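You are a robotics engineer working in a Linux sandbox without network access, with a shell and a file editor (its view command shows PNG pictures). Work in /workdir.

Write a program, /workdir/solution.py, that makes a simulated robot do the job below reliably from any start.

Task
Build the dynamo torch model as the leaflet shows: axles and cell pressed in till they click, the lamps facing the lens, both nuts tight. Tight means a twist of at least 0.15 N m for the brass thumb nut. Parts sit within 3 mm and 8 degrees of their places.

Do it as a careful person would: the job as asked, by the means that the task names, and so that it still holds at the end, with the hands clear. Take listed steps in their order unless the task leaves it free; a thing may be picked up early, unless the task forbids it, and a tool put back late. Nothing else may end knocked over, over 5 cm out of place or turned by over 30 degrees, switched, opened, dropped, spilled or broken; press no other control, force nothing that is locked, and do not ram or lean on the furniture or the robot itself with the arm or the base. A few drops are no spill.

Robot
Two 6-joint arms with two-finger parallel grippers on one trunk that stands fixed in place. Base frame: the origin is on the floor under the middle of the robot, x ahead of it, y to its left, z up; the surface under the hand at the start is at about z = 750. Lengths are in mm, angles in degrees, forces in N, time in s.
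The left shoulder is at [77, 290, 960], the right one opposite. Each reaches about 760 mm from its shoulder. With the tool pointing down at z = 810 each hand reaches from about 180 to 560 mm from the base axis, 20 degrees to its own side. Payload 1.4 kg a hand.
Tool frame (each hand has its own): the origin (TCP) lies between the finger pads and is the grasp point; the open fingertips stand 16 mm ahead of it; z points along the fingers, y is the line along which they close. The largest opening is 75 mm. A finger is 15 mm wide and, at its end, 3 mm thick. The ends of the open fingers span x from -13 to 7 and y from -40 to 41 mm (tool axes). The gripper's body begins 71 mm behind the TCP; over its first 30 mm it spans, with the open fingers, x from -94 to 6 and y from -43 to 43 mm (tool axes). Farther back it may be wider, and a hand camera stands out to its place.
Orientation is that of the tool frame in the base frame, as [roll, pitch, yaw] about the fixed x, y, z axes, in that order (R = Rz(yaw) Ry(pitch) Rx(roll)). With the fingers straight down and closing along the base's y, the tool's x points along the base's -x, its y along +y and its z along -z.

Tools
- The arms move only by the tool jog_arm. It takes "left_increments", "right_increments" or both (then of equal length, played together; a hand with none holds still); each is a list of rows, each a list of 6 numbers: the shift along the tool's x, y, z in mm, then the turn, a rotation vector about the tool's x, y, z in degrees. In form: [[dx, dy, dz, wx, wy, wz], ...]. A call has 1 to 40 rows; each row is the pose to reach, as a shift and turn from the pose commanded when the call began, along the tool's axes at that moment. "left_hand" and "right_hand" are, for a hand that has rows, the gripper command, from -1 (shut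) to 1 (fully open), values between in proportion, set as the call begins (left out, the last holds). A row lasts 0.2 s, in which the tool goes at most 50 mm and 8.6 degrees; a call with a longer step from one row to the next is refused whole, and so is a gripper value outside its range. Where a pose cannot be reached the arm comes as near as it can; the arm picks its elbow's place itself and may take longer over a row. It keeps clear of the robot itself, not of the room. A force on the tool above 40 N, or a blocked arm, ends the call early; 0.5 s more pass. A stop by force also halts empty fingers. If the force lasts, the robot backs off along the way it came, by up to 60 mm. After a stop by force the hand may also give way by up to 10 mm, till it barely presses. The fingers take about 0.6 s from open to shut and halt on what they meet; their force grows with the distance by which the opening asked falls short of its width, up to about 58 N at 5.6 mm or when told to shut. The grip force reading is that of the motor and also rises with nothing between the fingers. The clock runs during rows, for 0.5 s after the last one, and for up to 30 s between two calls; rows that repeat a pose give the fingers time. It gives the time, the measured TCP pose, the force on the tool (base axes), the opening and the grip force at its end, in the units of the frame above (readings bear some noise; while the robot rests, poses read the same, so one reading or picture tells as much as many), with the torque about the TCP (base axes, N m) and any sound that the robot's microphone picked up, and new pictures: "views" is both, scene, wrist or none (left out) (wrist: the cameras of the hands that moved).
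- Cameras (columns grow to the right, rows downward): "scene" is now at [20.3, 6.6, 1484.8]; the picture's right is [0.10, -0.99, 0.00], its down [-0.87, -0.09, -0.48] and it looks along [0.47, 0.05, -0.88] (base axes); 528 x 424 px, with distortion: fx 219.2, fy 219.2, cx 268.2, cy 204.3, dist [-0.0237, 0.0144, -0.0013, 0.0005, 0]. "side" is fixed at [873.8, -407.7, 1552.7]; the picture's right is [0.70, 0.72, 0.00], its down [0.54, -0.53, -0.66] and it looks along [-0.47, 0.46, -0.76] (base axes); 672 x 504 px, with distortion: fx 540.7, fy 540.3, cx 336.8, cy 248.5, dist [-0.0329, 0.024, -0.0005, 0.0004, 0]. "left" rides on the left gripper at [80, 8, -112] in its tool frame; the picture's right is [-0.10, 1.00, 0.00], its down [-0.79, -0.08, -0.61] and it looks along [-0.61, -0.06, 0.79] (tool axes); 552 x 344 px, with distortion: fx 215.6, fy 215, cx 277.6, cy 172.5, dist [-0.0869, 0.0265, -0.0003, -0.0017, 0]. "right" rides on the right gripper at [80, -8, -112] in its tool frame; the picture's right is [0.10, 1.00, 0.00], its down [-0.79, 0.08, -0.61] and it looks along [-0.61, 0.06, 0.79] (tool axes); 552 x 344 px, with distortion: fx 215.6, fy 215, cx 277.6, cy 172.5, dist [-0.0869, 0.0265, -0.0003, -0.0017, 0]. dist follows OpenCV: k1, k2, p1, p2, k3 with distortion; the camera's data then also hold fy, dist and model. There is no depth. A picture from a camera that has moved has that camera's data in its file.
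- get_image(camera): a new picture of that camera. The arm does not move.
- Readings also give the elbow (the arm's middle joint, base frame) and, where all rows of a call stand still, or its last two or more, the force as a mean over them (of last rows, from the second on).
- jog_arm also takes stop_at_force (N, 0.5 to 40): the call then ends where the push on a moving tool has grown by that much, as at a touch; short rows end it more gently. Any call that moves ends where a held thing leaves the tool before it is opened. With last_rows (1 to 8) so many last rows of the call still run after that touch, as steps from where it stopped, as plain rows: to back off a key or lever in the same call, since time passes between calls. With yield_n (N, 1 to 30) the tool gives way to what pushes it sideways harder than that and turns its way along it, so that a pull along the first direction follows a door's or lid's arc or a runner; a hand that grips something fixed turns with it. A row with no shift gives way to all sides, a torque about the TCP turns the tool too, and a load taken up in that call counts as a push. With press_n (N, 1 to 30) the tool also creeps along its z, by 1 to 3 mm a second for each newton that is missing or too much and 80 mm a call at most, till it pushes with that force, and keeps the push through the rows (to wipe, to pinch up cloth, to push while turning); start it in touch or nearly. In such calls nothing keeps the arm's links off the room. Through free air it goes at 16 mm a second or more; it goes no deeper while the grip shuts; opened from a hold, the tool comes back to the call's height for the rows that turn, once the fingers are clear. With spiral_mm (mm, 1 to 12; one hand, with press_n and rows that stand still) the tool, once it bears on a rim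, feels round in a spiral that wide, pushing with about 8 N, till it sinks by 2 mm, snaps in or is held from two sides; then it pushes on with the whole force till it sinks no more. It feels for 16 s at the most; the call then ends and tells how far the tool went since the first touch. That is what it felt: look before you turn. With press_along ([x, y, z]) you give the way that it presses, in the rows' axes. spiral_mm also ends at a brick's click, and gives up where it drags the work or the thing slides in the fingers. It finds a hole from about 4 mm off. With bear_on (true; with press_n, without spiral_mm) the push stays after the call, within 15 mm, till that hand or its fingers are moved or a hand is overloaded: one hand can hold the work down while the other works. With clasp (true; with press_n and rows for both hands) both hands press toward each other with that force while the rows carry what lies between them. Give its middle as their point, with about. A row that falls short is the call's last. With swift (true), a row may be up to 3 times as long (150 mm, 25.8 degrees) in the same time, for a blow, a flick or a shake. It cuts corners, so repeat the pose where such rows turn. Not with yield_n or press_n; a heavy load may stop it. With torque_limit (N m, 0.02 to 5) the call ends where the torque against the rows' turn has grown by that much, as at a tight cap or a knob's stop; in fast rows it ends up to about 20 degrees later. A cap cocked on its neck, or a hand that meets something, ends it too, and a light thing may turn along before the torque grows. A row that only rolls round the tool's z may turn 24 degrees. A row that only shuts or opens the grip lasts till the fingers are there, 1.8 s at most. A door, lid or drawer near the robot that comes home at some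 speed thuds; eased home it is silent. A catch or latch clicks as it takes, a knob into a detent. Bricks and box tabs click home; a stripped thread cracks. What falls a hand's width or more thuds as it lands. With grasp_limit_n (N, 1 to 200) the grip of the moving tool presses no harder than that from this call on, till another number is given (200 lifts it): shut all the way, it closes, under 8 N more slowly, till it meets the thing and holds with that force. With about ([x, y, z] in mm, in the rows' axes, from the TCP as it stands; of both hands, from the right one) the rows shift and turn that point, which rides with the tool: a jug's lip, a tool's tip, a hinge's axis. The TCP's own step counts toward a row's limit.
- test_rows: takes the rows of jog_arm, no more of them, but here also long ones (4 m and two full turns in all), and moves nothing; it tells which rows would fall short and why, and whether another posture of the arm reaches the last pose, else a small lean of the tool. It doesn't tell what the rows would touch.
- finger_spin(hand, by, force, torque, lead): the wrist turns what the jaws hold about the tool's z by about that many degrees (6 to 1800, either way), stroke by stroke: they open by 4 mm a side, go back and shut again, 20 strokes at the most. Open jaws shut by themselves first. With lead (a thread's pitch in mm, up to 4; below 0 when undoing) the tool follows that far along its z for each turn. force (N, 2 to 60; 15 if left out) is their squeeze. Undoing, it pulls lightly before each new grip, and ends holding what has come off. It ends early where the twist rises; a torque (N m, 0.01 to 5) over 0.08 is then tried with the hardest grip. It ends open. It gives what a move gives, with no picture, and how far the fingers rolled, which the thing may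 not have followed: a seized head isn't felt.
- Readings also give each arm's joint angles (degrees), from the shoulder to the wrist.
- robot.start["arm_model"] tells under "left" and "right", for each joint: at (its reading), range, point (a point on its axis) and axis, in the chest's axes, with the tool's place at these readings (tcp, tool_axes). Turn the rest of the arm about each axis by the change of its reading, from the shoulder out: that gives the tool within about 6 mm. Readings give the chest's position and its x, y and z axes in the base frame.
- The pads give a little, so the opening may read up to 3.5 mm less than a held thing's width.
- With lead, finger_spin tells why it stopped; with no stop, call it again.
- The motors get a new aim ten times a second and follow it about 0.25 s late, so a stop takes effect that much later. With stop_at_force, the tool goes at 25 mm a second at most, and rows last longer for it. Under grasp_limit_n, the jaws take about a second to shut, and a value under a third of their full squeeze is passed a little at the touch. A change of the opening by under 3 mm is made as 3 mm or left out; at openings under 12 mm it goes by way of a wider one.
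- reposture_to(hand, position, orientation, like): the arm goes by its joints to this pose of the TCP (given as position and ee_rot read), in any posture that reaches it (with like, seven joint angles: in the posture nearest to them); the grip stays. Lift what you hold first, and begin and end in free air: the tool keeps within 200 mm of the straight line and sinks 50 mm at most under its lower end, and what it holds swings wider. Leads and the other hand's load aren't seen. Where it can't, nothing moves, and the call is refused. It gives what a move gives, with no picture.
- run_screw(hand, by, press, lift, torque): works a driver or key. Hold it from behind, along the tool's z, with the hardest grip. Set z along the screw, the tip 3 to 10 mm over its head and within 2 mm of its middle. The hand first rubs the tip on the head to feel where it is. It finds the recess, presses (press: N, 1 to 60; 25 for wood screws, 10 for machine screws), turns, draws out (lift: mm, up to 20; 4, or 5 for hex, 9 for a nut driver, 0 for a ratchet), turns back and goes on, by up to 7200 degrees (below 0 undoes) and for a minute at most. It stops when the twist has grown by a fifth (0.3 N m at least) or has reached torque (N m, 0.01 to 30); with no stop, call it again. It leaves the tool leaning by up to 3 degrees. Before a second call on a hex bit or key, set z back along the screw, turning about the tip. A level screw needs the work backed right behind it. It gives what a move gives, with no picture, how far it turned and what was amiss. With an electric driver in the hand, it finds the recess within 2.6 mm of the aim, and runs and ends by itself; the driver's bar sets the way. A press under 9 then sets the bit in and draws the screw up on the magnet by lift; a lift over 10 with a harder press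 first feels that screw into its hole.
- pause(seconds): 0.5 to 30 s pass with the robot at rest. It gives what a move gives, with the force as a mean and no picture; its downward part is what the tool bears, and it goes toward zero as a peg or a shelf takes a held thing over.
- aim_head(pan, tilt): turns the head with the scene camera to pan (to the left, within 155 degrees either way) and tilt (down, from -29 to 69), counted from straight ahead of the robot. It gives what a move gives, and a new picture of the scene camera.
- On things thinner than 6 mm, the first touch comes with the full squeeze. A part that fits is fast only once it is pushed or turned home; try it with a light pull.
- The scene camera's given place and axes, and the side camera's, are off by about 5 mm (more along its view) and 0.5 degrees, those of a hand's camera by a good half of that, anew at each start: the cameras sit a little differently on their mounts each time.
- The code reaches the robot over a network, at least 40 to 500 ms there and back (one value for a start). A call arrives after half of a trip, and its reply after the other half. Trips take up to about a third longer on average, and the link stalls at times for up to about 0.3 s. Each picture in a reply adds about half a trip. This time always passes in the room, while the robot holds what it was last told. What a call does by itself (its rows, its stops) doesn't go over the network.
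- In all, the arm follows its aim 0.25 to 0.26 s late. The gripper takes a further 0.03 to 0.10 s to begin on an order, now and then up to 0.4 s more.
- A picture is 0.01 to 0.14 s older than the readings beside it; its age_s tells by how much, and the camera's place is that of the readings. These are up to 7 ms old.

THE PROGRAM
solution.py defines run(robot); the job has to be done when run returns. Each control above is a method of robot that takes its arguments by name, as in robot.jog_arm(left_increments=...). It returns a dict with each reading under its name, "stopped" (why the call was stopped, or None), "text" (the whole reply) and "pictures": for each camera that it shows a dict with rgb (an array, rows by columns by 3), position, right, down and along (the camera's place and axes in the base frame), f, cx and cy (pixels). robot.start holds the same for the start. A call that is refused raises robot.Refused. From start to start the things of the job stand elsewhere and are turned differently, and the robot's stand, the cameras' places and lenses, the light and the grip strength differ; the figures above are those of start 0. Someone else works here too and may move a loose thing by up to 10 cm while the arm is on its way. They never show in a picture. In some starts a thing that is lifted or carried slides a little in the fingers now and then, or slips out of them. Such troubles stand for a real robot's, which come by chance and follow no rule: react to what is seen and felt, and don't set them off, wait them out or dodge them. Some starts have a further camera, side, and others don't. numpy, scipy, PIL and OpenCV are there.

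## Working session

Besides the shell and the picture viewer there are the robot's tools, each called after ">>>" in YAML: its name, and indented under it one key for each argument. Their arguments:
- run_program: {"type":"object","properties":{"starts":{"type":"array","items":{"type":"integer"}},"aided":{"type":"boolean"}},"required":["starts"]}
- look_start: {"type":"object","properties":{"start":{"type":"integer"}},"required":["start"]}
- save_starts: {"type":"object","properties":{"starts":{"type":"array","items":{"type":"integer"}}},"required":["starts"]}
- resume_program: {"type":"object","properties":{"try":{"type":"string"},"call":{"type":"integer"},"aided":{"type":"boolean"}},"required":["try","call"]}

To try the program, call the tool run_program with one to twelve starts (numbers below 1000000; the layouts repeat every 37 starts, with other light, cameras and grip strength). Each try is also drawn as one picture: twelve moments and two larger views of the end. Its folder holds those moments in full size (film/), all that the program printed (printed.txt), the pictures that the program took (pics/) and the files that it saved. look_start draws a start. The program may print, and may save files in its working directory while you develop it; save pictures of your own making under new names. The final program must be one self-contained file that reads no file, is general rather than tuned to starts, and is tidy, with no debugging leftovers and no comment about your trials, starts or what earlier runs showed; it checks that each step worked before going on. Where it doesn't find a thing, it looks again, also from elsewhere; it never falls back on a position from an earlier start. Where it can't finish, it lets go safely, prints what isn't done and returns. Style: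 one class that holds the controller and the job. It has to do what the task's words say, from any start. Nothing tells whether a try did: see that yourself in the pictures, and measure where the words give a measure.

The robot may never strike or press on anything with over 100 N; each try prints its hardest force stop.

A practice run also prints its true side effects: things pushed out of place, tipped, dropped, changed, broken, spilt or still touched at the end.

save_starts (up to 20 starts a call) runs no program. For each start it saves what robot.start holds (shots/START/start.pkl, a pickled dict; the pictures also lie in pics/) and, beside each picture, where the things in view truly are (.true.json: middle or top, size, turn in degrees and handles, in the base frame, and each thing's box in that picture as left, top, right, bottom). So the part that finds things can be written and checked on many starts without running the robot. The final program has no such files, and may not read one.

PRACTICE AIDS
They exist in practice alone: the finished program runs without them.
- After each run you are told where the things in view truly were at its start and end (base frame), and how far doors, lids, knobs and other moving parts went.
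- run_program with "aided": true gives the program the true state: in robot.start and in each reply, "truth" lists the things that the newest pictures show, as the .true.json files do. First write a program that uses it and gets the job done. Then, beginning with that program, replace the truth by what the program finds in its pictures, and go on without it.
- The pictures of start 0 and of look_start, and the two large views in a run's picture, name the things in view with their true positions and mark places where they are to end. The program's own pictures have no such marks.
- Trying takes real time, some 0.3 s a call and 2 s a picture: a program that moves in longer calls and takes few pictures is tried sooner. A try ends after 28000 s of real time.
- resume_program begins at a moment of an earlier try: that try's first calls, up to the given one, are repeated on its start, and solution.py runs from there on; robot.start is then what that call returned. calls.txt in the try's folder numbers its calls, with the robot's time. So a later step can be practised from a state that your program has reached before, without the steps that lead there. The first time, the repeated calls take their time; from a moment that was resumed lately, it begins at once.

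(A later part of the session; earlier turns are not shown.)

```bash
cd /workdir && cat src/a_geometry.py src/b_arm.py src/c_fit.py
```

```text
"""Builds the dynamo torch model with two arms, guided by their wrist cameras."""
from types import SimpleNamespace as Record

import cv2
import numpy as np
from scipy.optimize import least_squares
from scipy.spatial.transform import Rotation

X, Y, Z = np.eye(3)


# ---------------------------------------------------------------- rigid frames (mm, degrees)

def turn(vector):
    """Rotation matrix of a rotation vector."""
    return cv2.Rodrigues(np.radians(np.asarray(vector, float)))[0]


def turn_of(matrix):
    """Rotation vector of a rotation matrix."""
    return Rotation.from_matrix(matrix[..., :3, :3]).as_rotvec(degrees=True)


def frame(place=(0, 0, 0), axes=None):
    pose = np.eye(4)
    pose[:3, 3] = place
    if axes is not None:
        pose[:3, :3] = axes
    return pose


def flat(x, y, z, yaw=0.0):
    """An upright frame, turned about the vertical."""
    return frame((x, y, z), turn(Z * yaw))


def inverse(pose):
    return frame(-pose[:3, 3] @ pose[:3, :3], pose[:3, :3].T)


def carry(pose, points):
    """Points of a frame in the frame's parent."""
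    return np.asarray(points, float) @ pose[:3, :3].T + pose[:3, 3]


def nudge(pose, step, pivot=None):
    """The pose shifted by step[:3] and turned by step[3:] about the pivot, in the parent's axes."""
    pivot = pose[:3, 3] if pivot is None else pivot
    axes = turn(step[3:])
    return frame(axes @ (pose[:3, 3] - pivot) + pivot + step[:3], axes @ pose[:3, :3])


def gap(goal, pose):
    """The step that nudges pose to goal."""
    return np.r_[goal[:3, 3] - pose[:3, 3], turn_of(goal[:3, :3] @ pose[:3, :3].T)]


def length(vector):
    return np.linalg.norm(vector, axis=-1)


def unit(vector):
    return vector / np.maximum(length(vector), 1e-9)[..., None]


def heading(vector):
    return np.degrees(np.arctan2(vector[1], vector[0]))


def wrap(angle, period=360.0):
    return (angle + period / 2) % period - period / 2


def angle_between(a, b):
    return np.degrees(np.arccos(np.clip(unit(a) @ unit(b), -1, 1)))


# ---------------------------------------------------------------- shapes: outlines raised to prisms

def circle(radius, x=0.0, y=0.0):
    angle = np.linspace(0, 2 * np.pi, 4 * int(3.5 + radius / 5), endpoint=False)
    radius *= 1 + (np.pi / len(angle)) ** 2 / 3
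    return np.c_[x + radius * np.cos(angle), y + radius * np.sin(angle)]


def oblong(x0, x1, y0, y1, corner=0.0):
    """A rectangle with rounded corners, counter-clockwise from the (x1, y0) corner."""
    points = []
    for k, (x, y) in enumerate(((x1 - corner, y0 + corner), (x1 - corner, y1 - corner),
                                (x0 + corner, y1 - corner), (x0 + corner, y0 + corner))):
        angle = np.radians(90 * k - 90 + np.linspace(0, 90, 6 if corner else 1))
        points += list(np.c_[x + corner * np.cos(angle), y + corner * np.sin(angle)])
    return np.array(points)


def prism(outline, z0, z1, colour, holes=(), pose=None, spacing=2.0):
    """A counter-clockwise outline with holes, raised from z0 to z1, and sample points along its rims."""
    loops = [np.asarray(outline, float)] + [np.asarray(hole, float)[::-1] for hole in holes]
    start = np.vstack(loops)
    side = np.vstack([np.roll(loop, -1, 0) - loop for loop in loops])
    before = np.vstack([loop - np.roll(loop, 1, 0) for loop in loops])
    counts = np.maximum(1, np.round(length(side) / spacing)).astype(int)
    index = np.repeat(np.arange(len(start)), counts)
    share = np.concatenate([(np.arange(n) + 0.5) / n for n in counts])
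    rim = start[index] + side[index] * share[:, None]
    return Record(pose=np.eye(4) if pose is None else pose, start=start, side=side, before=before,
                  low=np.r_[start.min(0), z0], high=np.r_[start.max(0), z1], colour=colour,
                  rim=rim, tangent=unit(side)[index], spacing=spacing,
                  breaks=np.cumsum([len(loop) for loop in loops])[:-1])


def cross2(a, b):
    return a[..., 0] * b[..., 1] - a[..., 1] * b[..., 0]


def placed(shape, pose):
    """The prisms of a shape, each with its pose in the world."""
    return [(solid, pose @ solid.pose) for solid in shape]


def rebased(shape, pose):
    """The same shape in a frame in which its own has this pose."""
    return [Record(**{**vars(solid), "pose": pose @ solid.pose}) for solid in shape]


def blocked(solid, pose, eyes, points, margin):
    """For each eye and each point: whether the box round a solid, grown by a margin, lies between them."""
    start, end = carry(inverse(pose), eyes)[:, None], carry(inverse(pose), points)
    a, b = ((side - start) / (end - start + 1e-9) for side in (solid.low - margin, solid.high + margin))
    return np.maximum(np.minimum(a, b).max(-1), 0) < np.minimum(np.maximum(a, b).min(-1), 1)


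def cast(solids, eye, rays):
    """For each ray: the distance to the first solid that it meets, that solid's index and the surface normal."""
    reach = np.full(len(rays), np.inf)
    which = np.full(len(rays), -1)
    normal = np.zeros((len(rays), 3))
    for number, (solid, pose) in enumerate(solids):
        axes = pose[:3, :3]
        origin = (eye - pose[:3, 3]) @ axes
        local = rays @ axes + 1e-9
        a, b = (solid.low - origin) / local, (solid.high - origin) / local
        enter, leave = np.minimum(a, b).max(1), np.maximum(a, b).min(1)
        index = np.flatnonzero((enter <= leave) & (leave > 0) & (enter < reach))
        if not len(index):
            continue
        local = local[index]
        offset = solid.start - origin[:2]
        facing = cross2(offset, solid.side) < 0
        best, face = np.full(len(index), np.inf), np.zeros((len(index), 3))
        if facing.any():
            side, corner = solid.side[facing], offset[facing]
            slant = cross2(local[:, None], side)
            far = cross2(corner, side) / slant
            along = cross2(corner, local[:, None]) / slant
            height = origin[2] + far * local[:, 2:]
            far[(far < 0) | (along < 0) | (along > 1) | (height < solid.low[2]) | (height > solid.high[2])] = np.inf
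            best = far.min(1)
            face[:, :2] = unit(side)[far.argmin(1)][:, ::-1] * (1, -1)
        if not solid.low[2] <= origin[2] <= solid.high[2]:
            above = origin[2] > solid.high[2]
            far = (b if above else a)[index, 2]
            spot = (local[:, :2] * far[:, None])[:, None] - offset
            straddle = (spot[..., 1] >= 0) != (spot[..., 1] >= solid.side[:, 1])
            left = (cross2(solid.side, spot) > 0) == (solid.side[:, 1] > 0)
            cap = ((straddle & left).sum(1) % 2 == 1) & (far > 0) & (far < best)
            best[cap], face[cap] = far[cap], Z if above else -Z
        nearer = best < reach[index]
        index = index[nearer]
        reach[index], which[index], normal[index] = best[nearer], number, face[nearer] @ axes.T
    return reach, which, normal


def outline_points(solid, pose, eye):
    """Points and directions along the edges of a prism that can show from the eye."""
    origin = (eye - pose[:3, 3]) @ pose[:3, :3]
    facing = cross2(solid.tangent, solid.rim - origin[:2]) > 0
    points, tangents = [], []
    for z, cap in ((solid.low[2], origin[2] < solid.low[2]), (solid.high[2], origin[2] > solid.high[2])):
        shown = facing | cap
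        points.append(np.c_[solid.rim[shown], np.full(shown.sum(), z)])
        tangents.append(np.c_[solid.tangent[shown], np.zeros(shown.sum())])
    offset = solid.start - origin[:2]
    corners = solid.start[(cross2(offset, solid.side) < 0) != (cross2(offset, solid.before) < 0)]
    count = max(1, round((solid.high[2] - solid.low[2]) / solid.spacing))
    for z in solid.low[2] + (np.arange(count) + 0.5) / count * (solid.high[2] - solid.low[2]):
        points.append(np.c_[corners, np.full(len(corners), z)])
        tangents.append(np.tile(Z, (len(corners), 1)))
    return carry(pose, np.vstack(points)), np.vstack(tangents) @ pose[:3, :3].T


# ---------------------------------------------------------------- cameras

def make_view(picture):
    """A picture with its lens and the pose that the robot gives for it."""
    axes = Rotation.from_matrix(np.array([picture["right"], picture["down"], picture["along"]], float).T)
    return Record(rgb=np.ascontiguousarray(picture["rgb"]), gain=np.ones(3, np.float32),
                  pose=frame(picture["position"], axes.as_matrix()),
                  focal=np.array([picture["f"], picture.get("fy", picture["f"])], float),
                  centre=np.array([picture["cx"], picture["cy"]], float),
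                  dist=np.array(picture.get("dist", np.zeros(5)), float), hidden=None, solids=[])


def move_view(view, move):
    view.pose, view.solids = move @ view.pose, [(solid, move @ pose) for solid, pose in view.solids]


def distort(view, plain):
    k1, k2, p1, p2, k3 = view.dist
    x, y = plain[..., 0], plain[..., 1]
    r2 = x * x + y * y
    gain = 1 + r2 * (k1 + r2 * (k2 + r2 * k3))
    return np.stack([x * gain + 2 * p1 * x * y + p2 * (r2 + 2 * x * x),
                     y * gain + p1 * (r2 + 2 * y * y) + 2 * p2 * x * y], -1)


def project(view, points):
    local = (points - view.pose[:3, 3]) @ view.pose[:3, :3]
    plain = np.clip(local[..., :2] / np.maximum(local[..., 2:], 1.0), -3, 3)
    return distort(view, plain) * view.focal + view.centre


def rays_of(view, pixels):
    seen = (np.asarray(pixels, float) - view.centre) / view.focal
    plain = seen.copy()
    for _ in range(6):
        plain += seen - distort(view, plain)
    return unit(np.concatenate([plain, np.ones_like(plain[..., :1])], -1)) @ view.pose[:3, :3].T


def on_level(view, pixels, z):
    """Where the rays through the pixels meet the height z."""
    rays, eye = rays_of(view, pixels), view.pose[:3, 3]
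    return eye + rays * ((z - eye[2]) / np.minimum(rays[..., 2:], -1e-3))


def in_sight(view, pixels, border=2):
    """Which pixels lie in the picture and aren't covered by the hand."""
    rows, columns = view.rgb.shape[:2]
    u, v = np.round(pixels[..., 0]).astype(int), np.round(pixels[..., 1]).astype(int)
    inside = (u >= border) & (u < columns - border) & (v >= border) & (v < rows - border)
    if view.hidden is not None:
        inside &= ~view.hidden[np.clip(v, 0, rows - 1), np.clip(u, 0, columns - 1)]
    return inside


def sample(view, pixels):
    """The balanced colours at a two-dimensional array of pixels."""
    pixels = pixels.astype(np.float32)
    return cv2.remap(view.rgb, pixels, None, cv2.INTER_LINEAR, borderMode=cv2.BORDER_REPLICATE) * view.gain


# ---------------------------------------------------------------- arm kinematics

DOWN = np.diag([-1.0, 1.0, -1.0])
MOVING_JOINTS = [0, 1, 3, 4, 5, 6]
SQUARE_POSTURE = np.array([0.0, 0.0, 90.0, 90.0, 90.0, 0.0])


def spin(axis, angles):
    """Rotation matrices about one unit axis for an array of angles."""
    angles = np.radians(np.asarray(angles, float))[..., None, None]
    cross = np.cross(np.eye(3), axis)
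    return np.eye(3) + np.sin(angles) * cross + (1 - np.cos(angles)) * (cross @ cross)


def frames(places, axes):
    poses = np.zeros(np.broadcast_shapes(places.shape[:-1], axes.shape[:-2]) + (4, 4))
    poses[..., :3, :3], poses[..., :3, 3], poses[..., 3, 3] = axes, places, 1
    return poses


def forward(chain, angles):
    """The tool's pose at these joint angles, with each joint's point and axis."""
    moved, points, axes = np.eye(4), [], []
    for k, (point, axis) in enumerate(zip(chain.points, chain.axes)):
        about = spin(axis, angles[..., k] - chain.angles[k])
        moved = moved @ frames(point - about @ point, about)
        points.append(moved[..., :3, :3] @ point + moved[..., :3, 3])
        axes.append(moved[..., :3, :3] @ axis)
    return moved @ chain.tool, np.stack(points, -2), np.stack(axes, -2)


def make_chain(start, hand):
    """An arm's joints in the base frame, brought to the square posture, with the lengths that its inverse needs."""
    model, chest = start["arm_model"][hand], np.array(start["chest position"], float)
    at, limits, points, axes = (np.array(model[key], float)[MOVING_JOINTS] for key in ("at", "range", "point", "axis"))
    given = Record(angles=at, points=points + chest, axes=unit(axes),
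                   tool=frame(chest + model["tcp"], Rotation.from_matrix(np.array(model["tool_axes"]).T).as_matrix()))
    tool, points, axes = forward(given, SQUARE_POSTURE)
    points[:, 1], points[2, 0] = points[0, 1], points[1, 0]
    wrist = np.array([points[3, 0], points[0, 1], points[4, 2]])
    points[5] = wrist
    limits[2, 0] = heading((points[3] - points[2])[::2]) + 10
    return Record(angles=SQUARE_POSTURE, points=points, axes=np.round(axes), limits=limits,
                  tool=frame((tool[0, 3], points[0, 1], tool[2, 3]), DOWN),
                  wrist=(wrist - tool[:3, 3]) * (-1, 0, -1))


def backward(chain, poses):
    """The joint angles for tool poses; a pose out of reach gives angles beyond the limits."""
    base, shoulder, elbow, bend = chain.points[:4]
    wrist = poses[..., :3, :3] @ chain.wrist + poses[..., :3, 3] - base
    swing = np.degrees(np.arctan2(wrist[..., 1], wrist[..., 0]))
    m = spin(Z, -swing) @ poses[..., :3, :3] @ DOWN
    pitch = np.arctan2(m[..., 0, 2], m[..., 2, 2])
    drop = bend[2] - chain.points[5, 2]
    out = length(wrist[..., :2]) + base[0] - shoulder[0] + drop * np.sin(pitch)
    up = wrist[..., 2] + base[2] - shoulder[2] + drop * np.cos(pitch)
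    upper, fore = length(elbow - shoulder), length(bend - elbow)
    cosine = (out ** 2 + up ** 2 - upper ** 2 - fore ** 2) / (2 * upper * fore)
    fold = np.arccos(np.clip(cosine, -1, 1))
    lift = np.arctan2(out, up) - np.arctan2(fore * np.sin(fold), upper + fore * np.cos(fold))
    kink = np.arctan2(bend[2] - elbow[2], bend[0] - elbow[0])
    return np.stack([swing * chain.axes[0, 2], np.degrees(lift), np.degrees(fold + kink),
                     np.degrees(pitch - lift - fold - kink) + 180,
                     90 - np.degrees(np.arcsin(np.clip(m[..., 1, 2], -1, 1))) * chain.axes[4, 0],
                     np.degrees(np.arctan2(m[..., 1, 0], m[..., 1, 1])) * chain.axes[5, 2]], -1)


# An arm's errors: its joints' zeros, their give under the arm's weight, the camera's mount, the arm's foot, the
# shift that makes up for the zeros in the trimmed posture (it fades as the arm stretches) and the first joint's play.
ZEROS, GIVE, MOUNT, FOOT = (slice(k, k + 6) for k in range(0, 24, 6))
TRIM, FADE, PLAY = slice(24, 27), 27, 28
USUAL_ERRORS = np.array([0, 0, .4, 0, 0, 0, 0, .05, -.02, .26, .26, 0] + [0] * 12 + [0, 0, -0.9, 27, 0.08])
ERROR_SPREAD = np.array([1, 1, 1, 3, 3, 3, .01, .04, .08, .25, .3, .01, 3, 3, 3, .3, .3, .3,
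                         10, 10, 5, .4, .5, .6, 1.7, 1.7, 1.7, 3, .04])
TRIMMED_POSTURE = np.array([0.0, 32.0, 124.0, 24.0, 90.0, 0.0])
LINK_MASSES = np.array([0.8, 1.0, 0.4, 0.8])
LINKS_CARRIED = np.arange(6)[:, None] <= np.array([1, 2, 3, 5])


def sag(chain, errors, angles):
    """By how much the links' angles differ from the motors'."""
    tool, points, axes = forward(chain, angles)
    middles = np.stack([points[..., 1:3, :].mean(-2), points[..., 2:4, :].mean(-2), points[..., 4, :],
                        tool[..., :3, :] @ (-30, 0, -80, 1)], -2)
    moment = ((middles[..., None, :, :] - points[..., None, :]) * (LINKS_CARRIED * LINK_MASSES)[..., None]).sum(-2)
    return errors[ZEROS] + errors[GIVE] * (np.cross(moment, -0.00981 * Z) * axes).sum(-1)


def trim(chain, errors, angles=None):
    """The shift of the tool that comes on top of the joints' errors."""
    tools = forward(chain, TRIMMED_POSTURE + np.outer((0, 1), sag(chain, errors, TRIMMED_POSTURE)))[0]
    shift = tools[0, :3, 3] - tools[1, :3, 3] + errors[TRIM]
    if angles is None:
        return shift
    shoulder, elbow, wrist = np.moveaxis(forward(chain, angles)[1][..., 1:4, :], -2, 0)
    fold = length(np.cross(unit(elbow - shoulder), unit(wrist - elbow)))
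    return shift * np.minimum(1, errors[FADE] * fold / (np.abs(unit(wrist - shoulder) @ shift) + 1e-6))[..., None]


def shifted(poses, shift):
    return frames(poses[..., :3, 3] + shift, poses[..., :3, :3])


def foot_of(errors):
    return nudge(np.eye(4), errors[FOOT], np.array([350.0, 0.0, 780.0]))


def true_tool(chain, errors, angles, slack=0.0):
    """Where the tool truly is at these motor angles; slack is the side (-1 to 1) that the first motor pushed last."""
    links = angles + sag(chain, errors, angles) - np.multiply.outer(slack * errors[PLAY], np.eye(6)[0])
    return foot_of(errors) @ shifted(forward(chain, links)[0], trim(chain, errors, angles))


def motor_angles(chain, errors, poses):
    """The motor angles that truly bring the tool to the poses."""
    poses, shift = inverse(foot_of(errors)) @ poses, trim(chain, errors)
    for _ in range(6):
        links = backward(chain, shifted(poses, -shift))
        angles = links - sag(chain, errors, links - errors[ZEROS])
        shift, before = trim(chain, errors, angles), shift
        if np.abs(shift - before).max() < 0.05:
            break
    return angles


def joint_room(chain, errors, poses):
    """By how many degrees the poses stay within the joints' limits, both as they are and as they are read."""
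    poses = inverse(foot_of(errors)) @ poses
    angles = np.stack([backward(chain, poses), backward(chain, shifted(poses, -trim(chain, errors))) - errors[ZEROS]])
    return np.minimum(angles - chain.limits[:, 0], chain.limits[:, 1] - angles).min((0, -1))


def sighting_misses(chain, errors, mount, sightings):
    """How far each sighting of a landmark puts it from its place."""
    angles, slack, seen, places = (np.array([vars(s)[key] for s in sightings])
                                   for key in ("angles", "slack", "seen", "place"))
    implied = true_tool(chain, errors, angles, slack) @ nudge(mount, errors[MOUNT]) @ seen
    return np.c_[implied[:, :3, 3] - places[:, :3, 3], turn_of(places[:, :3, :3].swapaxes(1, 2) @ implied[:, :3, :3])]


def fit_errors(chain, errors, mount, sightings):
    """The arm's errors that best explain its camera's sightings of landmarks."""
    def residuals(scaled):
        misses = sighting_misses(chain, USUAL_ERRORS + scaled * ERROR_SPREAD, mount, sightings)
        misses = (misses / [0.5, 0.5, 0.4, 0.4, 0.15, 0.12]).ravel()
        return np.r_[misses / (1 + (misses / 3) ** 2) ** 0.25, scaled]

    return USUAL_ERRORS + least_squares(residuals, (errors - USUAL_ERRORS) / ERROR_SPREAD, max_nfev=20).x * ERROR_SPREAD


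# ---------------------------------------------------------------- fitting shapes to pictures

def shade(solids, which, normal):
    """The colours that hit surfaces should show; NaN where that can't be told, as on bright metal."""
    table = np.array([COLOURS[solid.colour] for solid, _ in solids] + [COLOURS["table"]], float)
    upward = np.where(which < 0, 1.0, np.clip(normal[:, 2], 0, 1))
    return table[which] * (0.5 + 0.5 * upward)[:, None]


def find_edges(view, shape, pose, around=(), most=500):
    """The edge points of a shape that should show in a view, with the colour step expected across each."""
    eye, own = view.pose[:3, 3], placed(shape, pose)
    found = [outline_points(solid, place, eye) for solid, place in own]
    points, tangents = np.vstack([f[0] for f in found]), np.vstack([f[1] for f in found])
    pixels = project(view, points)
    run = project(view, points + tangents) - pixels
    keep = np.flatnonzero(in_sight(view, pixels, 4) & (length(run) > 0.15))
    keep = keep[::max(1, len(keep) // (2 * most))]
    points, tangents, pixels, run = points[keep], tangents[keep], pixels[keep], run[keep]
    across = unit(run)[:, ::-1] * (1, -1)
    solids = own + list(around) + view.solids
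    rays = rays_of(view, np.vstack([pixels - 0.8 * across, pixels, pixels + 0.8 * across]))
    reach, which, normal = cast(solids, eye, rays)
    colours = shade(solids, which, normal).reshape(3, -1, 3)
    reach, which = reach.reshape(3, -1), which.reshape(3, -1)
    distance = length(points - eye)
    mine = (which >= 0) & (which < len(own))
    covered = (reach[1] < distance - 0.8) | (~mine & (reach < distance - 4)).any(0)
    step = colours[2] - colours[0]
    unknown = np.isnan(step).any(1)
    strength = np.where(unknown, 0.3, length(np.nan_to_num(step)) / (length(np.nan_to_num(colours).sum(0)) / 3 + 30))
    normal = normal.reshape(3, -1, 3)
    crease = (which[0] != which[2]) | ((normal[0] * normal[2]).sum(1) < 0.7)
    mirrored = (np.isnan(colours[..., 0]) & (normal[..., 2] < 0.5))[::2].any(0) & (mine[0] != mine[2])
    keep = ~covered & (strength > 0.12) & (mine[0] | mine[2]) & crease
    return Record(view=view, points=carry(inverse(pose), points[keep]), tangents=tangents[keep] @ pose[:3, :3],
                  step=unit(np.nan_to_num(step[keep])), unknown=unknown[keep],
                  weight=(np.minimum(length(run), 1.5) * np.where(mirrored, 0.4, 1))[keep])


def measure_edges(edges, pose, span):
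    """For each edge point: its normal in the picture, and the contrast along it from -span to span pixels."""
    view, points = edges.view, carry(pose, edges.points)
    pixels = project(view, points)
    along = unit(project(view, points + edges.tangents @ pose[:3, :3].T) - pixels)
    across = along[:, ::-1] * (1, -1)
    offsets = np.arange(-2 * span - 2, 2 * span + 3) / 2
    line = pixels[:, None] + across[:, None] * offsets[:, None]
    profile = sum(sample(view, line + k * along[:, None]) for k in (-1, 0, 1)) / 3
    step = profile[:, 4:] + profile[:, 3:-1] - profile[:, 1:-3] - profile[:, :-4]
    level = length(profile[:, 2:-2].mean(1))[:, None] + 60
    contrast = np.where(edges.unknown[:, None], length(step), (step * edges.step[:, None]).sum(2)) / (2 * level)
    return points, across, contrast * in_sight(view, line[:, 2:-2], 1)


def edge_offsets(contrast, span):
    """The likeliest edge in each contrast profile: its offset in pixels and how clear it is (0 to 1)."""
    offsets = np.arange(-2 * span + 1, 2 * span) / 2
    middle = contrast[:, 1:-1]
    peak = (middle >= contrast[:, :-2]) & (middle > contrast[:, 2:])
    merit = np.where(peak, np.minimum(middle, 0.1 + 0.4 * middle), 0) * np.exp(-(offsets / span) ** 2)
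    best, rows = merit.argmax(1), np.arange(len(contrast))
    a, b, c = (contrast[rows, best + k] for k in range(3))
    shift = np.clip(0.25 * (a - c) / np.minimum(a - 2 * b + c, -1e-6), -0.25, 0.25)
    return offsets[best] + shift, np.clip((b - 0.02) / 0.08, 0, 1) * (merit[rows, best] > 0)


def pixel_jacobian(view, points, across, pivot):
    """How far the points move along their normals in the picture for a nudge about the pivot."""
    pixels = project(view, points)
    shift = np.stack([((project(view, points + 0.1 * axis) - pixels) * across).sum(1) * 10 for axis in (X, Y, Z)], 1)
    return np.c_[shift, np.radians(np.cross(points - pivot, shift))]


def fit_shape(views, shape, pose, spread, around=(), spans=(6, 4, 3, 2, 2), home=None):
    """Moves a shape till its edges lie on those of the pictures.

    spread is how far it may be from home, as six standard deviations or as a covariance of the nudge.
    The result holds the pose, the share of edges that were found, and that share in the weakest direction.
    """
    home = pose if home is None else home
    spread = np.asarray(spread, float)
    prior = np.linalg.inv(spread) if spread.ndim == 2 else np.diag(spread ** -2.0)
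    result = Record(pose=pose, share=0.0, weakest=0.0, count=0)
    edge_sets, drift = [], np.inf
    for span in spans:
        if drift > 1.5:
            edge_sets, drift = [find_edges(view, shape, pose, around) for view in views], 0.0
            edge_sets = [edges for edges in edge_sets if len(edges.points) > 3]
            if not edge_sets:
                return result
        rows, misses, clear, weights = [], [], [], []
        for edges in edge_sets:
            points, across, contrast = measure_edges(edges, pose, span)
            miss, clarity = edge_offsets(contrast, span)
            rows.append(pixel_jacobian(edges.view, points, across, pose[:3, 3]))
            misses.append(miss)
            clear.append(clarity)
            weights.append(edges.weight)
        rows, misses, clear, weights = np.vstack(rows), *map(np.concatenate, (misses, clear, weights))
        step, pull = np.zeros(6), prior @ gap(home, pose)
        for scale in np.geomspace(span, max(0.6, span / 4), 6):
            weight = weights * clear / (1 + ((misses - rows @ step) / scale) ** 2) ** 2
            information = (rows * weight[:, None]).T @ rows
            step = np.linalg.solve(information + prior, rows.T @ (weight * misses) + pull)
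        pose = nudge(pose, step)
        drift += np.abs(rows @ step).max()
        found = weights * clear * np.exp(-((misses - rows @ step) / 1.2) ** 2)
        share, shifts = found.sum() / weights.sum(), rows[:, :3]
        shown, due = ((shifts.T * w) @ shifts + 0.03 * w @ length(shifts) ** 2 * np.eye(3) for w in (found, weights))
        result = Record(pose=pose, share=share, weakest=np.linalg.eigvals(np.linalg.solve(due, shown)).real.min(),
                        count=found.sum())
    return result
```

```bash
cd /workdir && cat src/d_models.py
```

```text
# ---------------------------------------------------------------- the things of the job (mm)

TABLE_TOP, BOARD_TOP = 750.0, 760.0
METAL = (np.nan, np.nan, np.nan)
COLOURS = dict(table=(200, 200, 200), board=(215, 195, 155), brown=(144, 112, 86), blue=(76, 119, 179), steel=METAL,
               orange=(225, 115, 65), black=(55, 55, 58), white=(225, 225, 225), copper=(175, 100, 55),
               grey=(80, 80, 84), yellow=(195, 170, 90), red=(190, 50, 45), green=(55, 135, 70),
               amber=(205, 188, 120), glass=(125, 165, 170), brass=(190, 145, 45), hand=(45, 45, 47),
               hole=(60, 58, 55), silver=(170, 170, 170))

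# The case's frame: x toward the lens, y away from the lever's side, z up from what it stands on.
FLOOR = 26.0
HOLE_A, HOLE_B, HOLE_LEVER = (-70.3, 17.1), (-18.0, 31.7), (15.2, -24.0)
STUDS, CELL_RING = ((-128.8, 12.4), (62.35, 12.4)), (30.2, 40.4)


def disc(radius, z0, z1, colour, bore=0.0, at=(0.0, 0.0)):
    return prism(circle(radius, *at), z0, z1, colour, [circle(bore, *at)] if bore else [])


def block(x0, x1, y0, y1, z0, z1, colour, wall=0.0, spacing=2.0):
    hollow = [oblong(x0 + wall, x1 - wall, y0 + wall, y1 - wall)] if wall else []
    return prism(oblong(x0, x1, y0, y1), z0, z1, colour, hollow, spacing=spacing)


def case_shape():
    outer, inner = oblong(-145.8, 145.8, -42.9, 67.7, 14.1), oblong(-142.7, 142.7, -39.8, 64.6, 10.9)
    rim = np.vstack([[4.2, -42.9], outer, [-75.6, -42.9], [-75.6, -39.8], inner[::-1], [4.2, -39.8]])
    holes = [circle(4.3, *at) for at in (HOLE_A, HOLE_B, HOLE_LEVER)]
    return [block(-155, 155, -78, 78, 2.4, FLOOR - 8, "brown", spacing=3),
            prism(outer, FLOOR - 8, FLOOR, "blue", holes, spacing=3),
            prism(rim, FLOOR, FLOOR + 8.6, "blue", spacing=3),
            block(42.5, 74.2, -34.8, -13.4, FLOOR, FLOOR + 8.1, "blue", 2.6, 3),
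            *(block(x0, x1, -16.1, 40.8, FLOOR, FLOOR + 10.9, "blue", 2.6, 3)
              for x0, x1 in ((77.0, 94.0), (99.1, 126.0), (128.3, 140.0))),
            disc(14.7, FLOOR, FLOOR + 7.7, "blue", 11.8, CELL_RING),
            *(disc(2.9, FLOOR, FLOOR + 64.5, "steel", at=at) for at in STUDS),
            *(disc(2.7, FLOOR - 8, FLOOR + 10.8, "steel", at=at) for at in ((-85.4, -47.7), (-82.8, -70.7)))]


CASE = case_shape()

# The board's frame lies on its top, with the axes of the robot's base when it stands square.
CUPS = ((132, -215), (132, -270), (132, -325))
BOARD = [block(-163, 177, -378, 378, -10, 0, "board", spacing=6),
         *(disc(8.6, 0, 16, "board", 5.6, at) for at in CUPS),
         *(disc(2.5, 0, 10, "board", at=(67, y)) for y in (-215, -270)),
         *(block(-46.7, 10.7, y - half, y + half, 0, 9, "board", 2.4)
           for y, half in ((-210, 8.4), (-275, 13.5), (-340, 6))),
         *(block(105, 169, y - 4, y + 4, 0, 14, "board") for y in (-60, 60))]
CLUTTER = [block(70, 300, -680, -433, -10, 16, "board"), block(-110, 90, -660, -455, -10, 50, "red"),
           block(235, 420, 255, 460, -10, 70, "orange"), block(280, 600, -900, 900, -10, 500, "white")]
TABLE = block(-205, 235, -445, 460, -30, -10, "table", spacing=6)
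BLANKET = block(-230, 235, -430, 460, 0, 52, "table", spacing=50)
STAND = block(-200, 166, -435, 435, 805, 866, "black", spacing=50)
COLUMNS = [disc(radius, 866, 1500, "black", at=(x, y)) for radius, x, y in ((78, 60, -300), (95, 0, 0), (78, 60, 300))]


# A part's frame lies in the middle of its underside, with the axes of the case when it is fitted.
SIDEWAYS = frame(axes=np.array([Y, Z, X]).T)
HALF_TURN, UPSIDE_DOWN = turn(Z * 180), turn(Y * 180)
ON_SIDE, ON_FACE = turn(X * 90), turn(Y * 90)
LEVER_HANDLE = flat(0, 0, 0, 199.5)


def stub(radius, x0, x1, colour, y, z):
    return prism(circle(radius, y, z), x0, x1, colour, pose=SIDEWAYS)


def arc(radius, first, last, count):
    angle = np.radians(np.linspace(first, last, count))
    return radius * np.c_[np.cos(angle), np.sin(angle)]


def lever_shape():
    outline = np.vstack([arc(11.6, 37, 323, 16), arc(69.5, -5.8, -53.2, 9), arc(83.2, -53.2, -4.8, 9),
                         arc(7, -90, 90, 7) + (118.4, 0)])
    return [prism(outline, 0, 10, "orange", [circle(4.1)], LEVER_HANDLE)]


def surface_points(shape, spacing):
    """Points on the rims and sides of a shape."""
    points = []
    for solid in shape:
        rim = solid.rim[::max(1, round(spacing / solid.spacing))]
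        for z in np.linspace(solid.low[2], solid.high[2], 2 + int((solid.high[2] - solid.low[2]) / (2 * spacing))):
            points.append(carry(solid.pose, np.c_[rim, np.full(len(rim), z)]))
    return np.vstack(points)


def make_kind(name, shape, holds, round=False, twins=(), lookalikes=(), marks=(), lying=(), colour=None, bore=0.0,
              clarity=0.75):
    """A kind of part.

    holds are the places where it can be pinched. twins are the turns that leave it the same, lookalikes those that
    only its marks tell apart, and lying those that bring it to its other ways of resting. clarity is the share of
    its edges that good pictures show.
    """
    points = surface_points(shape, 4 if len(shape[0].rim) < 150 else 8)
    middle = (points.min(0) + points.max(0)) / 2

    def about_middle(turns):
        return [frame(middle - axes @ middle, axes) for axes in (np.eye(3), *turns)]

    return Record(name=name, shape=shape, holds=holds, round=round, points=points, middle=middle, marks=marks,
                  height=points[:, 2].max(), radius=length(points - middle).max(), twins=about_middle(twins),
                  lookalikes=about_middle(lookalikes), attitudes=[np.eye(3), *lying], colour=colour or shape[0].colour,
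                  bore=bore, clarity=clarity, grips=None)


def spot_mark(pose, inner, outer, contrast):
    """A round spot on the face whose normal is the pose's z: a ring within it differs from a ring round it."""
    rings = np.vstack([arc(radius, 0, 330, 12) for radius in (inner, outer)])
    return Record(points=carry(pose, np.c_[rings, np.zeros(24)]), weights=np.repeat([1, -1], 12) / 12,
                  normal=pose[:3, 2], contrast=contrast)


def rib_mark(pose, halves, period, contrast):
    """Ribs that run along y on the face whose normal is the pose's z."""
    x, y = (values.ravel() for values in np.meshgrid(*(np.linspace(-half, half, 4 * half + 1) for half in halves)))
    wave = np.exp(2j * np.pi * x / period) * np.cos(0.5 * np.pi * x / halves[0])
    return Record(points=carry(pose, np.c_[x, y, 0 * x]), weights=2 * (wave - wave.mean()) / np.abs(wave).sum(),
                  normal=pose[:3, 2], contrast=contrast)


def hold(width, axis, across, heights, pose=None):
    """Two faces that lie a width apart along x or y: their extent the other way, and upward."""
    return Record(width=width, across=across, heights=heights,
                  pose=(np.eye(4) if pose is None else pose) @ flat(0, 0, 0, 90 * (axis == "x")))


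def wheel(name, radius, height, colour, bore=0.0, shape=None, clarity=0.75):
    return make_kind(name, shape or [disc(radius, 0, height, colour, bore)], [hold(2 * radius, "y", (0, 0), (0, height))],
                     round=True, twins=[UPSIDE_DOWN], lying=[ON_FACE], colour=colour, bore=bore, clarity=clarity)


def box_holds(length_x, length_y, height):
    return [hold(length_x, "x", (-length_y / 2, length_y / 2), (0, height)),
            hold(length_y, "y", (-length_x / 2, length_x / 2), (0, height))]


AXLE = wheel("axle", 4, 54, "steel", clarity=0.62)
AXLE_END = [disc(4, 38, 54, "steel")]
COIL = wheel("coil", 22, 11, "copper", 4.1, [disc(22, 0, 1.6, "grey"), disc(20, 1.6, 9.4, "copper"),
                                             disc(22, 9.4, 11, "grey", 4.1), disc(18.2, -0.05, 11.05, "copper", 8.8)])
BLACK_PINION = wheel("black pinion", 11.4, 24, "black", 4.3, clarity=0.55)
WHITE_PINION = wheel("white pinion", 11.2, 14, "white", 4.3, clarity=0.6)
FLYWHEEL = wheel("flywheel", 26.8, 12, "steel", 4.1)
SLEEVE = wheel("sleeve", 7.9, 48, "black", 3.3)
LEVER = make_kind("lever", lever_shape(), [hold(14, "y", (14, 66), (0, 10), LEVER_HANDLE),
                                           hold(14, "y", (86, 118), (0, 10), LEVER_HANDLE)],
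                  lying=[UPSIDE_DOWN], bore=4.1)
GEAR = make_kind("yellow gear", [disc(42.5, 0, 8.3, "yellow"), disc(11.1, 8.3, 19, "yellow", 4.1)],
                 [hold(22, "y", (0, 0), (8.3, 19))], round=True, bore=4.1, clarity=0.5)
SWITCH = make_kind("switch", [block(-12, 12, -7, 7, 0, 20.3, "red")], box_holds(24, 14, 20), twins=[HALF_TURN],
                   lookalikes=[UPSIDE_DOWN], marks=[rib_mark(frame((0, 0, 20.3)), (10, 4), 4.2, 0.012)],
                   lying=[ON_SIDE, ON_FACE])
CELL = make_kind("cell", [disc(10.8, 0, 23.5, "green"), disc(7, 23.5, 24.5, "silver")],
                 [hold(22, "y", (0, 0), (0, 23.5))], round=True, lookalikes=[UPSIDE_DOWN],
                 marks=[spot_mark(frame((0, 0, 24)), 3.5, 9, 0.17)], lying=[ON_FACE])
LAMP_BOARD = make_kind("lamp board", [block(-4.9, 4.9, -25, 25, 0, 11.7, "black"),
                                      block(-1.5, 1.5, -25, 25, 11.7, 40, "green"),
                                      *(stub(3.9, 1.5, 11, "white", y, 24.7) for y in (-15, 0, 15))],
                       [hold(50, "y", (-1.5, 1.5), (0, 40))], lying=[ON_FACE, ON_FACE.T], colour="green", clarity=0.6)
REFLECTOR = make_kind("reflector", [block(-10, 10, -25, 25, 0, 36, "steel")], box_holds(20, 50, 36),
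                      lookalikes=[HALF_TURN, UPSIDE_DOWN, HALF_TURN @ UPSIDE_DOWN], lying=[ON_FACE],
                      marks=[spot_mark(frame((10 * side, y, 24.4), turn(Y * 90 * side)), inner, outer, 0.2)
                             for side, inner, outer in ((1, 4.8, 7.8), (-1, 1.2, 5)) for y in (-15, 0, 15)])
LENS = make_kind("lens", [block(-2.5, 2.5, -25, 25, 0, 40, "amber")], box_holds(5, 50, 40),
                 twins=[HALF_TURN, UPSIDE_DOWN, HALF_TURN @ UPSIDE_DOWN], lying=[ON_FACE], clarity=0.62)
COVER = make_kind("cover", [prism(oblong(-110, 110, -27, 27, 12), 0, 5, "glass", [circle(3.5, x) for x in (-95.5, 95.5)])],
                  [hold(54, "y", (-60, 60), (0, 5))], twins=[HALF_TURN, UPSIDE_DOWN, HALF_TURN @ UPSIDE_DOWN],
                  clarity=0.62)
NUT = make_kind("nut", [disc(12, 6, 15, "brass", 3), disc(5.5, 0, 6, "brass", 3)], [hold(24, "y", (0, 0), (6, 15))],
                round=True, lying=[turn(Y * 42), ON_FACE, UPSIDE_DOWN], bore=3.0, clarity=0.68)


def step(kind, place, z, travel, force=10.0, click=False):
    """One part's place in the case's frame; it is guided over the last millimetres of its travel down to it."""
    return Record(kind=kind, seat=frame((*place, z)), travel=travel, force=force, click=click, part=None)


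AXLE_TOP, STUD_TOP = FLOOR + 46, FLOOR + 64.5
LEAFLET = [*((AXLE, hole, FLOOR - 8, 8, 28, True) for hole in (HOLE_A, HOLE_B, HOLE_LEVER)),
           *((kind, hole, z, AXLE_TOP - z) for kind, hole, z in (
               (COIL, HOLE_B, FLOOR), (BLACK_PINION, HOLE_A, FLOOR), (LEVER, HOLE_LEVER, FLOOR),
               (FLYWHEEL, HOLE_B, FLOOR + 11), (GEAR, HOLE_A, FLOOR + 24), (WHITE_PINION, HOLE_B, FLOOR + 23))),
           (SWITCH, (58.35, -24.1), FLOOR, 8.1), (CELL, CELL_RING, FLOOR, 7.7, 28, True),
           *((kind, (x, 12.35), FLOOR, 10.9) for kind, x in ((LAMP_BOARD, 85.5), (REFLECTOR, 112.55), (LENS, 134.15))),
           *((SLEEVE, stud, FLOOR, STUD_TOP - FLOOR) for stud in STUDS),
           (COVER, np.mean(STUDS, 0), FLOOR + 48, STUD_TOP - FLOOR - 48),
           *((NUT, stud, FLOOR + 53, STUD_TOP - FLOOR - 53) for stud in STUDS)]

# The holders on the board, and the order in which loose parts are looked for: the most distinct ones first.
HOLDERS = [*((AXLE, flat(*cup, 0)) for cup in CUPS), (LENS, flat(-18, -340, 0, -90)), (COVER, flat(137, 0, 14, -90))]
SEARCH_ORDER = [COVER, LEVER, GEAR, COIL, SWITCH, CELL, LAMP_BOARD, NUT, LENS, BLACK_PINION, SLEEVE, WHITE_PINION,
                FLYWHEEL, REFLECTOR, AXLE]
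```

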